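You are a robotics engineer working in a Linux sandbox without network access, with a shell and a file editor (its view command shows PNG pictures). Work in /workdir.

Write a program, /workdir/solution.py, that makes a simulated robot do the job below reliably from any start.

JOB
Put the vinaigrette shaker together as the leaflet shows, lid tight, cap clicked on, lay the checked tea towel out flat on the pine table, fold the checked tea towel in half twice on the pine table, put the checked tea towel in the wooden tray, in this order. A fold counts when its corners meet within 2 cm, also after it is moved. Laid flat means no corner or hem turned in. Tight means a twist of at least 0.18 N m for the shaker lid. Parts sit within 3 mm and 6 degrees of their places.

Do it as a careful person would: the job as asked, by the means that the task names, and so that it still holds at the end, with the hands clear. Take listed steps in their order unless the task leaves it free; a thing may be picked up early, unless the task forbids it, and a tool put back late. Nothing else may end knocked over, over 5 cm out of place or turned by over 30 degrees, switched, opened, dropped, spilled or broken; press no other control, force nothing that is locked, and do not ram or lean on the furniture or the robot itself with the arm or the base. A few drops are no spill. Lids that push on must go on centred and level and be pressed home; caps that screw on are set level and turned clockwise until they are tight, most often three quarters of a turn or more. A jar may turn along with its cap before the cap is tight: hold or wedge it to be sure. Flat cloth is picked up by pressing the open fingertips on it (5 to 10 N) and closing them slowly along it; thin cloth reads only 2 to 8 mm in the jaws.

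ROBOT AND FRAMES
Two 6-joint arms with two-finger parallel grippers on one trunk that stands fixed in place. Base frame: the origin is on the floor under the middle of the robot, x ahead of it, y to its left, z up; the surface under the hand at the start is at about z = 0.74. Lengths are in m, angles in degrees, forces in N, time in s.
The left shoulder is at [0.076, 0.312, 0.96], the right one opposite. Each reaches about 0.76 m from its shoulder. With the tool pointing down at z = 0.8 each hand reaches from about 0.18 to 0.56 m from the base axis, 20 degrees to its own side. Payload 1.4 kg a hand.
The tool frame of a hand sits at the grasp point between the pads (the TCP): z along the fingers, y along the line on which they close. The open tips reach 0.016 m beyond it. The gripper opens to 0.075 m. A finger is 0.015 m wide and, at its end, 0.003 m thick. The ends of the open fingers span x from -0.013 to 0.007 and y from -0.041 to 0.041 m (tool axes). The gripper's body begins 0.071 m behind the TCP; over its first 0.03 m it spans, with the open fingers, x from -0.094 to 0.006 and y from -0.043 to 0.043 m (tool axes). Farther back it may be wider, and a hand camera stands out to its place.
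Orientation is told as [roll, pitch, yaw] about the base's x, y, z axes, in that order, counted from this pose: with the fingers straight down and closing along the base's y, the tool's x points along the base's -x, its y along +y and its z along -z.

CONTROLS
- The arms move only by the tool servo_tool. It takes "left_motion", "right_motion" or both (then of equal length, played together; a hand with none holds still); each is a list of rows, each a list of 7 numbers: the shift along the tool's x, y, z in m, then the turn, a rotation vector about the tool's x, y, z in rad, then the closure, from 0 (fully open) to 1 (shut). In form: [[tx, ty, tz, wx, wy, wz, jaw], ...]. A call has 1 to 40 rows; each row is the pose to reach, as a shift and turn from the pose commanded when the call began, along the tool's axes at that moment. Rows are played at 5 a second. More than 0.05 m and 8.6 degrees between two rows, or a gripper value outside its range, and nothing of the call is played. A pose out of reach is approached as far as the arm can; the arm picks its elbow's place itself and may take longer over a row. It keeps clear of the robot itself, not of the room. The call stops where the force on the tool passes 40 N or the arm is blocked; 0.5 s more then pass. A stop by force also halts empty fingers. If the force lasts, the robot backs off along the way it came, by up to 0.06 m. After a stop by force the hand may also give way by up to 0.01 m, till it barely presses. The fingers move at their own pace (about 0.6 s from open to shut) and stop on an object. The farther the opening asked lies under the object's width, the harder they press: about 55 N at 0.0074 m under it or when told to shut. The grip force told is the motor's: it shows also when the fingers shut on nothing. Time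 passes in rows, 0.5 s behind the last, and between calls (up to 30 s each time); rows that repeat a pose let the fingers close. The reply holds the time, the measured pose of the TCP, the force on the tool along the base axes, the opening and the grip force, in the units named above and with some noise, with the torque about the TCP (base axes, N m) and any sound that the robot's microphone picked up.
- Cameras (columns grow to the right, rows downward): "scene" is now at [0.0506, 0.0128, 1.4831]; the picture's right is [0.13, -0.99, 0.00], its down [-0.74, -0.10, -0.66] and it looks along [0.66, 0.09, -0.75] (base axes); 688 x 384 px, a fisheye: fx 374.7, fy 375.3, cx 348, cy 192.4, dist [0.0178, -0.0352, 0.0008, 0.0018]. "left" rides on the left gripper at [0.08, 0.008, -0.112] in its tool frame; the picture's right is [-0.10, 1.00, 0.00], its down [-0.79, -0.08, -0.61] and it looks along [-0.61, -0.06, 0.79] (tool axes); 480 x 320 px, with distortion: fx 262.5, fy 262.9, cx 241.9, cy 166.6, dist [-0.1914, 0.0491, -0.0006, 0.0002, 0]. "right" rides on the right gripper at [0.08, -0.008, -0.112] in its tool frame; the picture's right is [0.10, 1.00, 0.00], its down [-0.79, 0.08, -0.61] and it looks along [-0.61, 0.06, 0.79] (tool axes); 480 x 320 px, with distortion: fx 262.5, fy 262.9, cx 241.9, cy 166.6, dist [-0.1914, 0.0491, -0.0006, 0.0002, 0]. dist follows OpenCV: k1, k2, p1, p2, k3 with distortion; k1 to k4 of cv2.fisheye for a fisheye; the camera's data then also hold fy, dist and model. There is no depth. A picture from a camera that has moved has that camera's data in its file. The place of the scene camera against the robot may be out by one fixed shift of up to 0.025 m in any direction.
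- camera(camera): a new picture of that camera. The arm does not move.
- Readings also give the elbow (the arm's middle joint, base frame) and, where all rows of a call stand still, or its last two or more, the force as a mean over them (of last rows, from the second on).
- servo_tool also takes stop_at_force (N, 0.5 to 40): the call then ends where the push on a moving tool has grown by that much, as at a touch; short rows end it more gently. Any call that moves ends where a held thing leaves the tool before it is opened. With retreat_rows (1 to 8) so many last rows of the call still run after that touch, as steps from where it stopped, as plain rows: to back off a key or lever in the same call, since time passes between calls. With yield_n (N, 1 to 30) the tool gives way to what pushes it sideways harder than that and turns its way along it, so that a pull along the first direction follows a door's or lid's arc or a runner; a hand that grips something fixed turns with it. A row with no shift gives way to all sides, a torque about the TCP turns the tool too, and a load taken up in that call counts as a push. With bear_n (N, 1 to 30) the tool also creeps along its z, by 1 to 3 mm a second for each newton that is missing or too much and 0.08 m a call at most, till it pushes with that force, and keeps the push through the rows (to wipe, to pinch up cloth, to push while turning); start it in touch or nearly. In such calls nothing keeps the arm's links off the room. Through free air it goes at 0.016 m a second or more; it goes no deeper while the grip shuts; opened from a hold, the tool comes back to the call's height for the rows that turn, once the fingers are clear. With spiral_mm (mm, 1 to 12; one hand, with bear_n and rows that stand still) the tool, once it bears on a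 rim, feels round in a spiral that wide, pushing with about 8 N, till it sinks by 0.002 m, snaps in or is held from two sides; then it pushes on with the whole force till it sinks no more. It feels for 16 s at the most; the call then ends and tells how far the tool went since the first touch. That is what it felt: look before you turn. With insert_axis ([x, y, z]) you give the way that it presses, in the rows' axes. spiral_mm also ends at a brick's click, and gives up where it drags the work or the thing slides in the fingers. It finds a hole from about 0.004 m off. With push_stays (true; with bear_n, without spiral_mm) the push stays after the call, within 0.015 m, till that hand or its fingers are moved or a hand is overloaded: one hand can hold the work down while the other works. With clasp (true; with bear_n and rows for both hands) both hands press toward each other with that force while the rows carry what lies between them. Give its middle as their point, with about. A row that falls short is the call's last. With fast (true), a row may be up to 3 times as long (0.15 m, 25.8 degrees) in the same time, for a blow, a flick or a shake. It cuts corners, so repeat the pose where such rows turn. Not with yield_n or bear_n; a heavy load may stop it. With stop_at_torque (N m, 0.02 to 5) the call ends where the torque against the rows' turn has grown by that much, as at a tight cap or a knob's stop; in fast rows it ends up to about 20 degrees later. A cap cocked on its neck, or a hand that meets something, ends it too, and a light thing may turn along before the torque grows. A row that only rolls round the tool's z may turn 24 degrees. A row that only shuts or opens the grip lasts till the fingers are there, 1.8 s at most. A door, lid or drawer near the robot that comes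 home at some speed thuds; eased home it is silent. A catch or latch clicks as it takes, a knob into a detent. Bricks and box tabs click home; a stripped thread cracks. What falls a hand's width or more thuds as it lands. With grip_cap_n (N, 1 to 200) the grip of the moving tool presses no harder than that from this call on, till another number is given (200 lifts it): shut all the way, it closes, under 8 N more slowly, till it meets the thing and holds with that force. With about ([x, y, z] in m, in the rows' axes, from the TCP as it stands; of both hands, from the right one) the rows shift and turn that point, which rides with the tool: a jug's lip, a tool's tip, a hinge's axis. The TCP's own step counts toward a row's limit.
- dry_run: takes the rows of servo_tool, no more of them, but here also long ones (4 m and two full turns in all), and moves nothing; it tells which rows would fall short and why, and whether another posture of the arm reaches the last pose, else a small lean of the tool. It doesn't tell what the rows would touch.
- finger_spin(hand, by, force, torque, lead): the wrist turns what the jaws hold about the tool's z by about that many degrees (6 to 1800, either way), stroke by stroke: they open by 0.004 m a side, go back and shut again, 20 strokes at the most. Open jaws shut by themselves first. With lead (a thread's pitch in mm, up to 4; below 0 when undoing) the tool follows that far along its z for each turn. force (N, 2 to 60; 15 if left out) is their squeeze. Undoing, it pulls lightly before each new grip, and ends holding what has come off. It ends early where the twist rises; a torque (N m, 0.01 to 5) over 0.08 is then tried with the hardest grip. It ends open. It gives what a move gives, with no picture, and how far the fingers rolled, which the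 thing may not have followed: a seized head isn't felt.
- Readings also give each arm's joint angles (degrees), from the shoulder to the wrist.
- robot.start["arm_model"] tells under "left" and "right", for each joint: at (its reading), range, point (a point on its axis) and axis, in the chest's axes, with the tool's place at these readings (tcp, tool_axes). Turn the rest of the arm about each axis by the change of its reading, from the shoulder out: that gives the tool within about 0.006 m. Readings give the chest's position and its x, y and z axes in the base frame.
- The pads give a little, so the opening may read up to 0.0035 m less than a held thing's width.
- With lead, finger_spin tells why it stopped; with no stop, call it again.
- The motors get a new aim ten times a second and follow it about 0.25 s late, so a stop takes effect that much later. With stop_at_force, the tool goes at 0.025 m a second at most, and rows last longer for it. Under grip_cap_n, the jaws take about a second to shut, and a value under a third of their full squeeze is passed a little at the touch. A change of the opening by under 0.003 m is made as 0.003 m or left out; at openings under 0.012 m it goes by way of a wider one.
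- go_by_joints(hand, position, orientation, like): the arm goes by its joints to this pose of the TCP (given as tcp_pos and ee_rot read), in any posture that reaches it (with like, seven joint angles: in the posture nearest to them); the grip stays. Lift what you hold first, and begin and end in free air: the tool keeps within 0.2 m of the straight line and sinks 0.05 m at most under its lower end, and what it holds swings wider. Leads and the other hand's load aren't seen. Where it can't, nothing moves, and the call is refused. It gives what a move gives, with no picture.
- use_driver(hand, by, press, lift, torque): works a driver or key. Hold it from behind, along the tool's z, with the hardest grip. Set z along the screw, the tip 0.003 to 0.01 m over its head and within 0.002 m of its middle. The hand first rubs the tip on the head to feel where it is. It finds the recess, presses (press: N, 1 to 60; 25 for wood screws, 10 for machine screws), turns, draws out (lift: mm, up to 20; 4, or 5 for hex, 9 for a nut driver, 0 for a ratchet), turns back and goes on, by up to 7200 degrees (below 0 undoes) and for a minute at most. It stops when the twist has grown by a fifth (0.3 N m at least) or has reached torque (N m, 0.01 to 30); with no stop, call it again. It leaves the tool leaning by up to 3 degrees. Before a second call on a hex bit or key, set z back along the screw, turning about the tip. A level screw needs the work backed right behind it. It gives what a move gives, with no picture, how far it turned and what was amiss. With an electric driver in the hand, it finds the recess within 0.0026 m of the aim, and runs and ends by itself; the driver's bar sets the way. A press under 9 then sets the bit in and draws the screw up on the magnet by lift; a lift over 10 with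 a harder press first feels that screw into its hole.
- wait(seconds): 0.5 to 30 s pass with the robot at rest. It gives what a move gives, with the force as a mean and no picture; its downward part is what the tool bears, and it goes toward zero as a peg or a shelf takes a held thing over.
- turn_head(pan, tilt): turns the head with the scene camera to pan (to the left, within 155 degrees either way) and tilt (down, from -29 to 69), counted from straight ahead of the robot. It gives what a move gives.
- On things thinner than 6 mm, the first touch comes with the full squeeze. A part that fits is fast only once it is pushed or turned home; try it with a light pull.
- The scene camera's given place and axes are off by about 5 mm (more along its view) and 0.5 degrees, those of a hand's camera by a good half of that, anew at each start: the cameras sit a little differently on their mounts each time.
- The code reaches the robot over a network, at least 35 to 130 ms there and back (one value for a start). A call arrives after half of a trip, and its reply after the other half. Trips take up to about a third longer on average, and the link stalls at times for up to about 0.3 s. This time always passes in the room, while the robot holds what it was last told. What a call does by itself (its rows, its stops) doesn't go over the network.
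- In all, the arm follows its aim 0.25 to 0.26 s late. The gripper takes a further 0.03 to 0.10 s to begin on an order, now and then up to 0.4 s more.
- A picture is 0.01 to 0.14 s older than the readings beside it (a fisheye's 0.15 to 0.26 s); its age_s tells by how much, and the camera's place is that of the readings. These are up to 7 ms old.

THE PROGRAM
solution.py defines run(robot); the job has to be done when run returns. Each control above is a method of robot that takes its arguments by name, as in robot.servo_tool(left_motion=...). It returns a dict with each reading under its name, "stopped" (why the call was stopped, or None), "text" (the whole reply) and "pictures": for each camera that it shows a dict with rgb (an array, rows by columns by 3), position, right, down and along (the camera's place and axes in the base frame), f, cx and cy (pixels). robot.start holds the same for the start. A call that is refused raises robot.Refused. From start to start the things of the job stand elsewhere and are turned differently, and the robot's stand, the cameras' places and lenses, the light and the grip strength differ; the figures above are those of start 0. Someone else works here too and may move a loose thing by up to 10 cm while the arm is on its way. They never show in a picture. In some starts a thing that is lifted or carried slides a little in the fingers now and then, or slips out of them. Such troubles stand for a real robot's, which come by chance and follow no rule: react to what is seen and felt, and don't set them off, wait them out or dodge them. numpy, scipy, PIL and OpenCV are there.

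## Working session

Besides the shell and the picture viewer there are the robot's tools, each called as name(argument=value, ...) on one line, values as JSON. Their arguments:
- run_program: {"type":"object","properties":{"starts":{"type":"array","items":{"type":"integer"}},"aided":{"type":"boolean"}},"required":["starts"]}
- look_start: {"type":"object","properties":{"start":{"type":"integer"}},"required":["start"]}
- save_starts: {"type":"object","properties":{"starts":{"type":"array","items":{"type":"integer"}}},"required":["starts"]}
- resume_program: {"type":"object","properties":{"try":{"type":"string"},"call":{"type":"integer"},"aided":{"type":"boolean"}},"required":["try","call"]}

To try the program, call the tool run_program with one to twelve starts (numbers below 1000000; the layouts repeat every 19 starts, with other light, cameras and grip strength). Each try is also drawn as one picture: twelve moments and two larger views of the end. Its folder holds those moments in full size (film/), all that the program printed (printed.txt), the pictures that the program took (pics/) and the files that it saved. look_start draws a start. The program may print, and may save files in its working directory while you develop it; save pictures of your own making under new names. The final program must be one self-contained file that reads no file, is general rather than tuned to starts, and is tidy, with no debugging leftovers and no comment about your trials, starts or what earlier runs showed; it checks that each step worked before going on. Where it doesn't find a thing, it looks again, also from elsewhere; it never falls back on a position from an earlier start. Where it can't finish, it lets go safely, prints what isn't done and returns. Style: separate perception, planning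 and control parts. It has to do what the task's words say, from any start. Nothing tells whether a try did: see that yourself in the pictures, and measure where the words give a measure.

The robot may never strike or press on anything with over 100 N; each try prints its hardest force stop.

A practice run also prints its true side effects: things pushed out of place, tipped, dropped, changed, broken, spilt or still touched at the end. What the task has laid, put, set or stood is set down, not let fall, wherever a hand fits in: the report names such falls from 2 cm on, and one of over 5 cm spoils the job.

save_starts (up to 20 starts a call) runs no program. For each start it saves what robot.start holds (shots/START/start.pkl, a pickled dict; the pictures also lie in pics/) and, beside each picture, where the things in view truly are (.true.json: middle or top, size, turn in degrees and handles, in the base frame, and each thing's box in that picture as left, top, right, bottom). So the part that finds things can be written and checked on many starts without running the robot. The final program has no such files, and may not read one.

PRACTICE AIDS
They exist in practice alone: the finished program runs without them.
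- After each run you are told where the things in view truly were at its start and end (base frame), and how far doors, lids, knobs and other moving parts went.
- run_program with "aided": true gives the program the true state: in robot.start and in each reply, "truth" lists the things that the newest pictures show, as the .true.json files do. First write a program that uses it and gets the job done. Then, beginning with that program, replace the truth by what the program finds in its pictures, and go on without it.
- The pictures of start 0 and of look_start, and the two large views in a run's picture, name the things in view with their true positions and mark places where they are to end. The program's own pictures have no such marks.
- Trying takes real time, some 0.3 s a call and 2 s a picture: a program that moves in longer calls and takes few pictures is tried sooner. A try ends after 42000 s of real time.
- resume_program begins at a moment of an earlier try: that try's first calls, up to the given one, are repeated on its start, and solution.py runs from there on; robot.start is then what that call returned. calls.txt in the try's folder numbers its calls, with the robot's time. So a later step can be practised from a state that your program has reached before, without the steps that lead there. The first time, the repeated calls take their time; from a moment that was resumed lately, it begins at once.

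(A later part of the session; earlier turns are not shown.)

View /workdir/view/a.png

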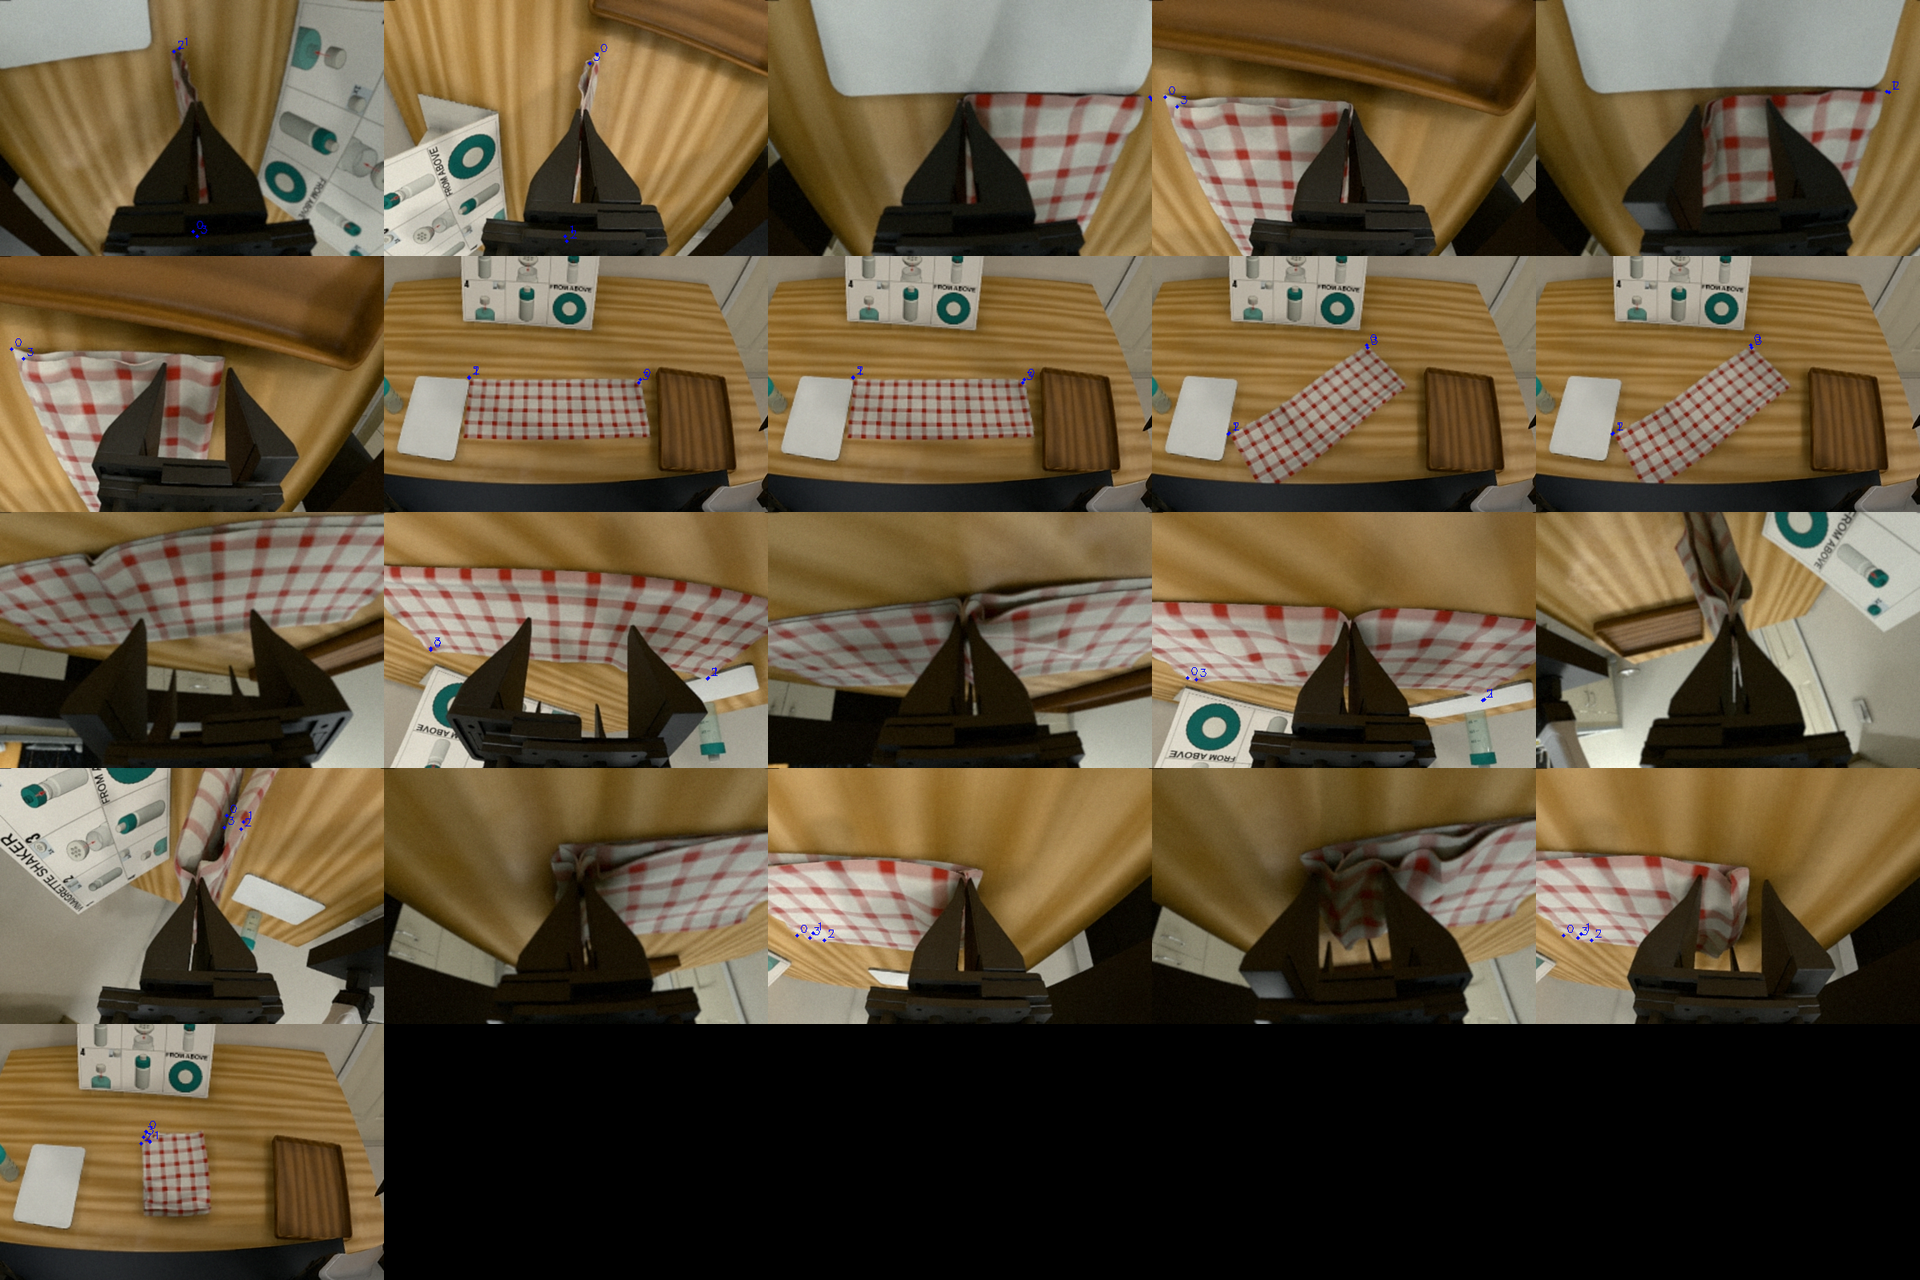

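```bash
cd /workdir/dev; cat >> xp.py <<'EOF'
def swivel(job,S,centre,yaw,reach=0.13,force=8,pull=2.5,ahead=1.5):
    rig=job.rig; poses={a:job.plan(a,S.at(0,reach*a.side),[(0,S.yaw)],0.05) for a in rig.arms}
    rig.follow({a:[overhead(a,p),p.raised(0.02)] for a,p in poses.items()},gap=0.05,hold=0); press(job,poses,force); c=S.at(0,0)
    st={a:station_of(a) for a in rig.arms}; line=lambda: fingertips(rig.left)-fingertips(rig.right); d0=line()
    for k in (0.33,0.67,1):
        turn=rotation(UP*(yaw-S.yaw)*k); goals={a:Station(c+turn@(s.point-c)+(vec(centre,TABLE)-c)*k,s.yaw+(yaw-S.yaw)*k,s.lean) for a,s in st.items()}
        job.carry({a:[g] for a,g in goals.items()},pace=0.012,push={a:UP*(a.load[2]-np.clip(force-a.force[2],-2,4))+ahead*unit(at_height(goals[a].point-fingertips(a),0))+pull*unit(at_height(goals[a].point-vec(centre,0),0)) for a in poses},free=False)
        trace([np.round(a.force,1) for a in poses],mm(norm(line())-norm(d0)),round(bearing(line())-bearing(d0),1))
    job.carry({a:[replace(station_of(a),point=at_height(station_of(a).point,0.81))] for a in poses},pace=0.015,hold=0,push={a:at_height(a.load,0) for a in poses}); job.withdraw()
EOF
./mk.sh xp.py 090_start62 fold1 'swivel(job,sheet(job),(0.385,-0.03),46); away(job,"turned"); foldY(job,d=-0.006,slant=1.0)'
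```

```text
resume 090_start62 call 413
```

resume_program(try="090_start62", call=413, aided=true)

```text
start 62: the program ran to its end; ended at 959 s after 43 calls; force stops 0; side effects: none; picture: runs/091_start62/film.png
truly, at the start (base frame, m): vinaigrette shaker middle [0.567, 0.199, 0.767], turned 81.0 degrees; strainer insert middle [0.406, 0.342, 0.754], turned -126.0 degrees; shaker lid middle [0.308, 0.396, 0.764], turned -136.0 degrees; spout cap middle [0.326, 0.236, 0.755], turned -21.0 degrees; checked tea towel middle [0.373, -0.029, 0.764], its own corners [[0.402, -0.084, 0.741], [0.246, 0.004, 0.741], [0.295, -0.092, 0.743], [0.57, -0.007, 0.741]], 16% lying open; pine table top [0.535, -0.05, 0.74], turned -90.0 degrees; linen tray top [0.336, -0.437, 0.745], turned -99.0 degrees; prep board middle [0.36, 0.296, 0.743], turned -94.0 degrees
truly, at the end (base frame, m): vinaigrette shaker middle [0.387, 0.424, 0.8], turned 4.0 degrees; shaker lid middle [0.387, 0.424, 0.862], turned 98.0 degrees; spout cap middle [0.387, 0.424, 0.878], turned 9.0 degrees; checked tea towel middle [0.408, -0.075, 0.748], its own corners [[0.56, -0.062, 0.741], [0.479, -0.071, 0.741], [0.505, 0.035, 0.75], [0.494, 0.039, 0.743]], 30% lying open; pine table top [0.535, -0.05, 0.74], turned -90.0 degrees; linen tray top [0.336, -0.437, 0.745], turned -99.0 degrees; wooden tray middle [0.336, -0.437, 0.755], turned -99.0 degrees; prep board middle [0.36, 0.296, 0.743], turned -94.0 degrees
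[424] turned c1-c0 [-274, 382, 12] c2-c3 [-260, 383, 11] c3-c0 [-13, -1, 3] max 470 470 open 0.49 top 0.766
[456] fold2 c1-c0 [-81, -9, 0] c2-c3 [11, -4, 7] c3-c0 [-66, 101, 2] max 121 121 open 0.3 top 0.772
real 258 calls 456
```

```bash
cd /workdir/dev; ./t.sh 091_start62 | grep -v -E "level|miss|checkp|carry"; python3 v9.py 091_start62:426:530 4 0.9 s
```

```text
[414] sheet [184, 502] -0 [384, -44, 740]
[417] pressed [([-13, -5, 1], (7.2)), ([-3, -1, 7], (7.0))]
[418] [array([ 3.7, -2.6,  3.3]), array([-3.3, -0.5,  2. ])] 16 16.4
[419] [array([ 4.1, -1.2,  6.3]), array([-4.5, -1.7,  6.8])] 15 29.8
[420] [array([3.1, 0. , 8.4]), array([-5.4, -2.3,  8.9])] 15 43.5
[424] turned c1-c0 [-274, 382, 12] c2-c3 [-260, 383, 11] c3-c0 [-13, -1, 3] max 470 470 open 0.49 top 0.766
[425] sheet [185, 505] 35.2 [379, -23, 740]
[434] pressed [([1, 0, 0], (9.6)), ([2, 3, 7], (11.4))]
[440] [0.0088, 0.0032]
[445] hang [[568, -62, 1], [485, -52, 6], [541, 44, 29], [539, 33, 54]] [([5, 4, 12], {}), ([-1, -2, -6], {})]
[445] [[542, 21, 261], [542, -119, 244]]
[448] landed [[559, -61, 1], [479, -71, 1], [505, 36, 9], [494, 39, 3]] [([9, -3, 6], {}), ([16, -8, 7], {})]
[448] c1-c0 [-80, -10, 0] c2-c3 [11, -3, 6] c3-c0 [-65, 100, 2] max 119 119 open 0.27 top 0.774
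[452] opened [[560, -62, 1], [479, -71, 1], [505, 36, 10], [494, 39, 3]] [([0, -2, 0], {}), ([4, -2, 2], {})]
[456] fold2 c1-c0 [-81, -9, 0] c2-c3 [11, -4, 7] c3-c0 [-66, 101, 2] max 121 121 open 0.3 top 0.772
[427, 428, 438, 439, 444, 445, 447, 448, 451, 452, 456]
```

View /workdir/view/a.png

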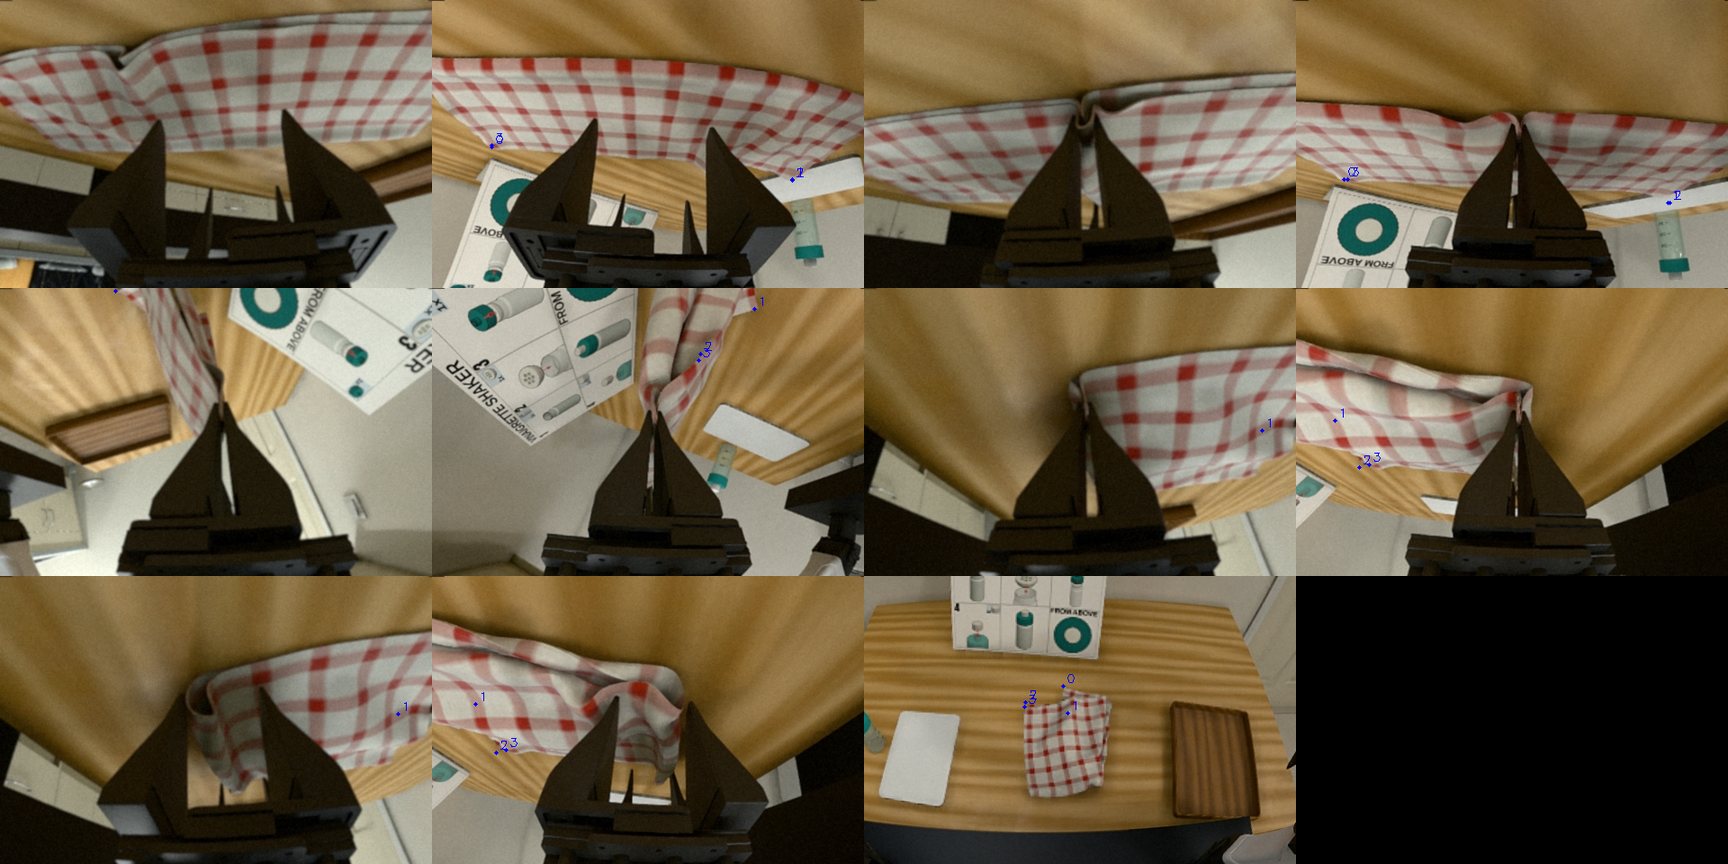

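```bash
cd /workdir/dev; cat >> xp.py <<'EOF'
def foldM(job,d=0.006,inset=0.012,centre=(0.40,-0.05),yaw=20,gap=0.056,force=9,**o):
    L,R=job.rig.arms; S=sheet(job); w,l=S.size
    ridge2(job,S,{L:S.at(d,l/2-inset),R:S.at(d,-l/2+inset)},0,gap,force)
    cp(job,'held1',(0.14,S.yaw,list(job.sag.values())))
    lay2(job,0.485*w-0.028,vec(centre)+0.08*heading(yaw)[:2],heading(180+yaw),yaw-S.yaw,**o); away(job,'fold1')
EOF
./mk.sh xp.py 030_start62 laid 'foldM(job); swivel(job,sheet(job,20),(0.39,-0.04),45,reach=0.15,force=9,pull=1); away(job,"turned"); foldY(job,d=-0.004,slant=1.0,insets=(0.026,0.014),gap=0.064)'
```

```text
resume 030_start62 call 379
```

resume_program(try="030_start62", call=379, aided=true)

```text
start 62: the program ran to its end; ended at 958 s after 73 calls; force stops 0; side effects: none; picture: runs/092_start62/film.png
truly, at the start (base frame, m): vinaigrette shaker middle [0.567, 0.199, 0.767], turned 81.0 degrees; strainer insert middle [0.406, 0.342, 0.754], turned -126.0 degrees; shaker lid middle [0.308, 0.396, 0.764], turned -136.0 degrees; spout cap middle [0.326, 0.236, 0.755], turned -21.0 degrees; checked tea towel middle [0.373, -0.029, 0.764], its own corners [[0.402, -0.084, 0.741], [0.246, 0.004, 0.741], [0.295, -0.092, 0.743], [0.57, -0.007, 0.741]], 16% lying open; pine table top [0.535, -0.05, 0.74], turned -90.0 degrees; linen tray top [0.336, -0.437, 0.745], turned -99.0 degrees; prep board middle [0.36, 0.296, 0.743], turned -94.0 degrees
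truly, at the end (base frame, m): vinaigrette shaker middle [0.387, 0.424, 0.8], turned 4.0 degrees; shaker lid middle [0.387, 0.424, 0.862], turned 98.0 degrees; spout cap middle [0.387, 0.424, 0.878], turned 9.0 degrees; checked tea towel middle [0.389, -0.048, 0.745], its own corners [[0.525, 0.023, 0.747], [0.523, 0.023, 0.741], [0.48, 0.05, 0.75], [0.505, 0.03, 0.745]], 27% lying open; pine table top [0.535, -0.05, 0.74], turned -90.0 degrees; linen tray top [0.336, -0.437, 0.745], turned -99.0 degrees; wooden tray middle [0.336, -0.437, 0.755], turned -99.0 degrees; prep board middle [0.36, 0.296, 0.743], turned -94.0 degrees
[411] fold1 c1-c0 [-185, 460, 6] c2-c3 [-178, 459, 4] c3-c0 [-12, 6, 0] max 502 502 open 0.51 top 0.753
[423] turned c1-c0 [-293, 396, 6] c2-c3 [-287, 393, -1] c3-c0 [-13, 4, 1] max 498 498 open 0.51 top 0.753
[452] fold2 c1-c0 [-2, 0, -6] c2-c3 [-25, 20, 5] c3-c0 [-20, 7, -2] max 53 52 open 0.27 top 0.774
real 466 calls 452
```

```bash
cd /workdir/dev; ./t.sh 092_start62 | grep -v -E "level|miss|checkp|carry"; python3 v9.py 092_start62:410:530 5 0.8 s
```

```text
[380] sheet [365, 502] -1.3 [414, -44, 740]
[390] pressed [([-3, 2, -1], (7.5)), ([-5, 1, 8], (9.7))]
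[395] [0.002, 0.0024]
[400] hang [[577, -263, 24], [428, 211, 31], [429, 213, 39], [576, -256, 44]] [([11, 6, 5], {}), ([6, -17, 4], {})]
[400] [[426, 209, 184], [570, -255, 183]]
[403] landed [[559, -260, 4], [382, 205, 10], [376, 210, 8], [548, -254, 4]] [([1, 13, -1], {}), ([7, -7, 4], {})]
[403] c1-c0 [-177, 465, 6] c2-c3 [-172, 464, 4] c3-c0 [-11, 6, 0] max 504 504 open 0.44 top 0.771
[407] opened [[557, -252, 4], [372, 209, 10], [367, 214, 8], [545, -246, 4]] [([11, 7, 1], {}), ([4, -3, 2], {})]
[411] fold1 c1-c0 [-185, 460, 6] c2-c3 [-178, 459, 4] c3-c0 [-12, 6, 0] max 502 502 open 0.51 top 0.753
[412] sheet [183, 505] 22.1 [384, -48, 740]
[416] pressed [([-4, 10, 2], (10.5)), ([6, 3, 6], (10.0))]
[417] [array([3. , 0.5, 4.1]), array([-5.1, -2.1,  8. ])] -3 5
[418] [array([3.2, 0.9, 8.1]), array([-5.3, -2.2,  8.5])] -3 10.9
[419] [array([ 3. ,  1.6, 10.7]), array([-5.2, -3.1, 10.3])] -8 17.9
[423] turned c1-c0 [-293, 396, 6] c2-c3 [-287, 393, -1] c3-c0 [-13, 4, 1] max 498 498 open 0.51 top 0.753
[424] sheet [184, 505] 37.1 [395, -46, 740]
[432] pressed [([0, 2, 1], (7.1)), ([3, 2, 5], (7.8))]
[436] [0.0036, 0.0028]
[441] hang [[566, 40, 27], [535, 39, 26], [540, 51, 38], [572, 54, 60]] [([6, 0, 8], {}), ([3, -1, -4], {})]
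[441] [[547, 19, 257], [542, -121, 245]]
[444] landed [[524, 22, 8], [523, 23, 1], [480, 50, 10], [505, 30, 5]] [([3, -1, 1], {}), ([1, -7, -2], {})]
[444] c1-c0 [-1, 1, -7] c2-c3 [-25, 20, 5] c3-c0 [-19, 8, -3] max 52 52 open 0.25 top 0.77
[448] opened [[525, 23, 7], [523, 23, 1], [480, 50, 10], [505, 30, 5]] [([5, -9, 4], {}), ([0, 0, 2], {})]
[452] fold2 c1-c0 [-2, 0, -6] c2-c3 [-25, 20, 5] c3-c0 [-20, 7, -2] max 53 52 open 0.27 top 0.774
[411, 412, 423, 424, 426, 427, 434, 435, 440, 441, 443, 444, 447, 448, 452]
```

View /workdir/view/a.png

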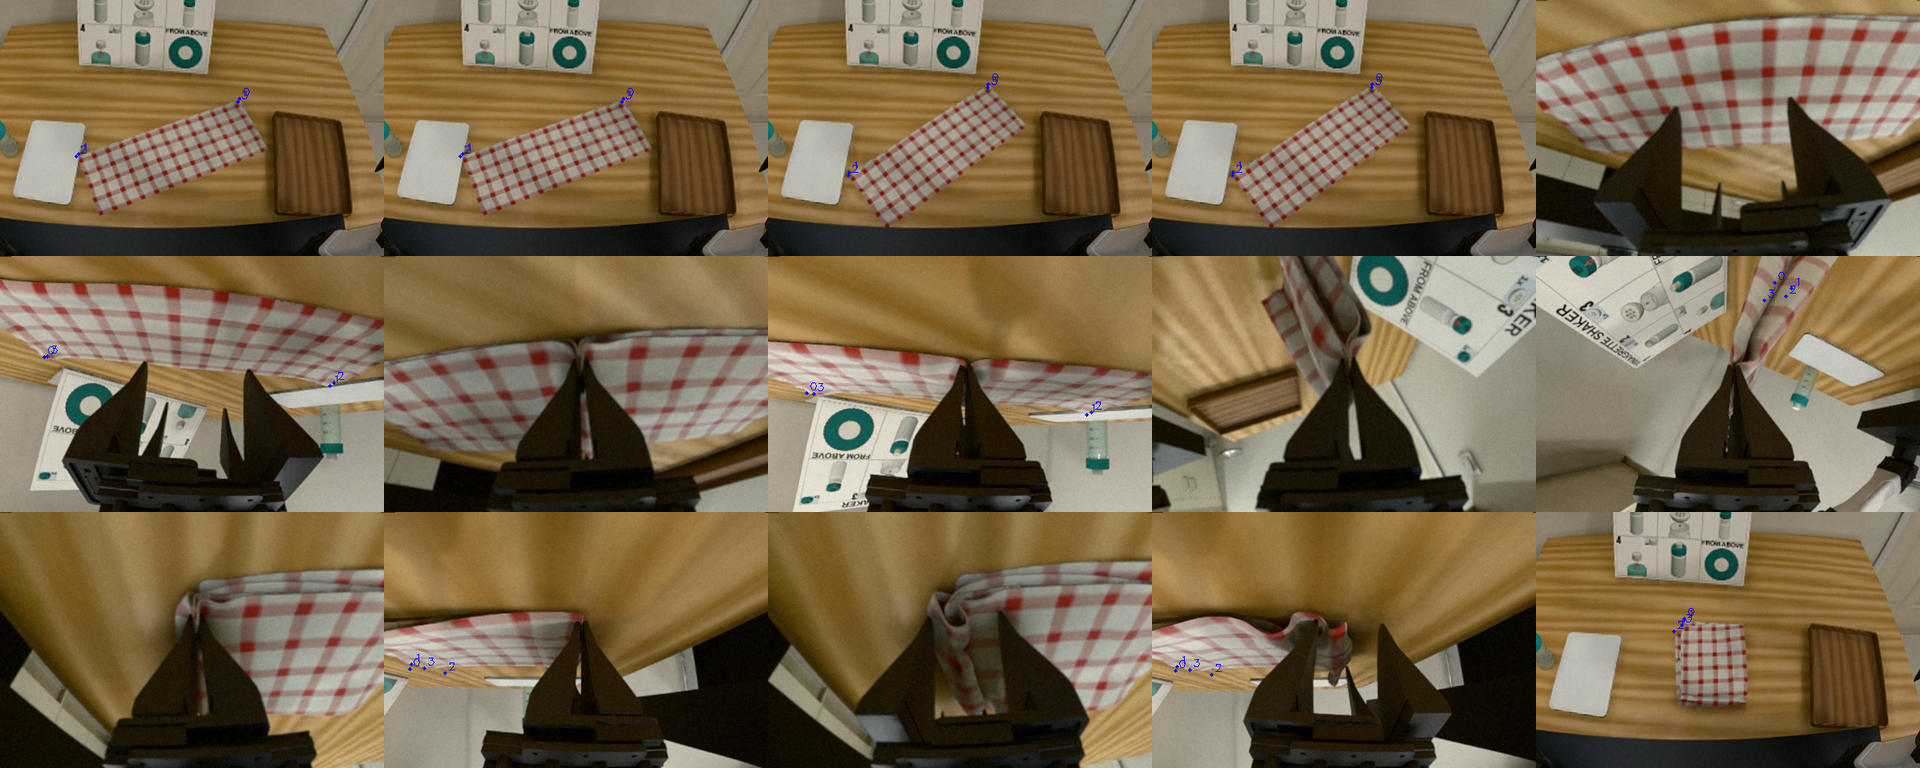

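```bash
cd /workdir/dev; cat > /tmp/k.py <<'EOF'
from env import *
for run,calls,yaw in (('092_start62',(424,435,441),37),('090_start62',(426,440,446),37),('078_start62',range(419,445),0)):
    L=load_log(run)
    for v in L['views']:
        if v.call in calls:
            c=np.array(v.truth['checked tea towel']['own_corners']); A=np.array([heading(yaw),heading(yaw+90),UP])
            print(run,v.call,'top-low at right',mm(A@(c[3]-c[0])),'left',mm(A@(c[2]-c[1])),'len low',mm(norm(c[1]-c[0])),'top',mm(norm(c[2]-c[3])),mm(c[:,2]-TABLE))
    if run[:3]=='092':
        for i,(n,a,r) in enumerate(L['calls']):
            if 432<=380+i<=446 and n!='camera': print(380+i,r['left_opening'],r['left_grip_force'],r['right_opening'],r['right_grip_force'],r['time'])
EOF
python3 - < /tmp/k.py; python3 z.py 092_start62:434+440+443+447 2 1.3
```

```text
092_start62 424 top-low at right [-8, 11, 1] left [-5, 5, -6] len low 493 top 487 [2, 8, 2, 3]
092_start62 435 top-low at right [-4, 15, 1] left [-6, 6, -3] len low 450 top 440 [3, 5, 2, 4]
092_start62 441 top-low at right [13, 8, 33] left [11, 7, 12] len low 31 top 39 [27, 26, 38, 60]
432 0.0636 0.2 0.0632 0.1 904.6
433 0.0036 57.6 0.0028 57.9 922.7
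436 0.0036 58.2 0.0028 58.3 924.1
437 0.0036 57.5 0.0028 58.4 925.8
438 0.0036 57.9 0.0028 57.9 929.8
439 0.0036 57.8 0.0028 58.0 935.4
442 0.0036 58.0 0.0028 57.9 944.2
445 0.0036 58.0 0.0028 58.1 946.0
446 0.0452 0.0 0.0452 0.1 948.7
090_start62 426 top-low at right [-11, 7, 3] left [1, -2, 1] len low 483 top 474 [1, 10, 11, 4]
090_start62 440 top-low at right [-4, 18, 2] left [1, -2, 2] len low 459 top 439 [1, 9, 11, 3]
090_start62 446 top-low at right [3, 9, 23] left [6, 7, 10] len low 34 top 33 [18, 16, 26, 41]
078_start62 420 top-low at right [18, 12, 0] left [4, 7, -2] len low 495 top 491 [1, 3, 1, 1]
078_start62 422 top-low at right [18, 12, 0] left [4, 7, -2] len low 495 top 491 [1, 3, 1, 1]
078_start62 427 top-low at right [18, 12, 0] left [4, 7, -2] len low 495 top 491 [1, 3, 1, 1]
078_start62 430 top-low at right [16, 14, -1] left [5, 4, -1] len low 452 top 443 [2, 3, 2, 1]
078_start62 432 top-low at right [3, -10, 14] left [29, 36, 15] len low 16 top 62 [11, 14, 29, 25]
078_start62 434 top-low at right [0, -12, 9] left [33, 24, 16] len low 20 top 67 [21, 23, 39, 30]
078_start62 436 top-low at right [6, -50, 3] left [13, 13, 1] len low 20 top 70 [6, 1, 2, 9]
078_start62 438 top-low at right [6, -51, 3] left [13, 14, 0] len low 20 top 71 [6, 1, 1, 9]
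078_start62 442 top-low at right [6, -51, 3] left [13, 14, 0] len low 20 top 71 [6, 1, 1, 9]
```

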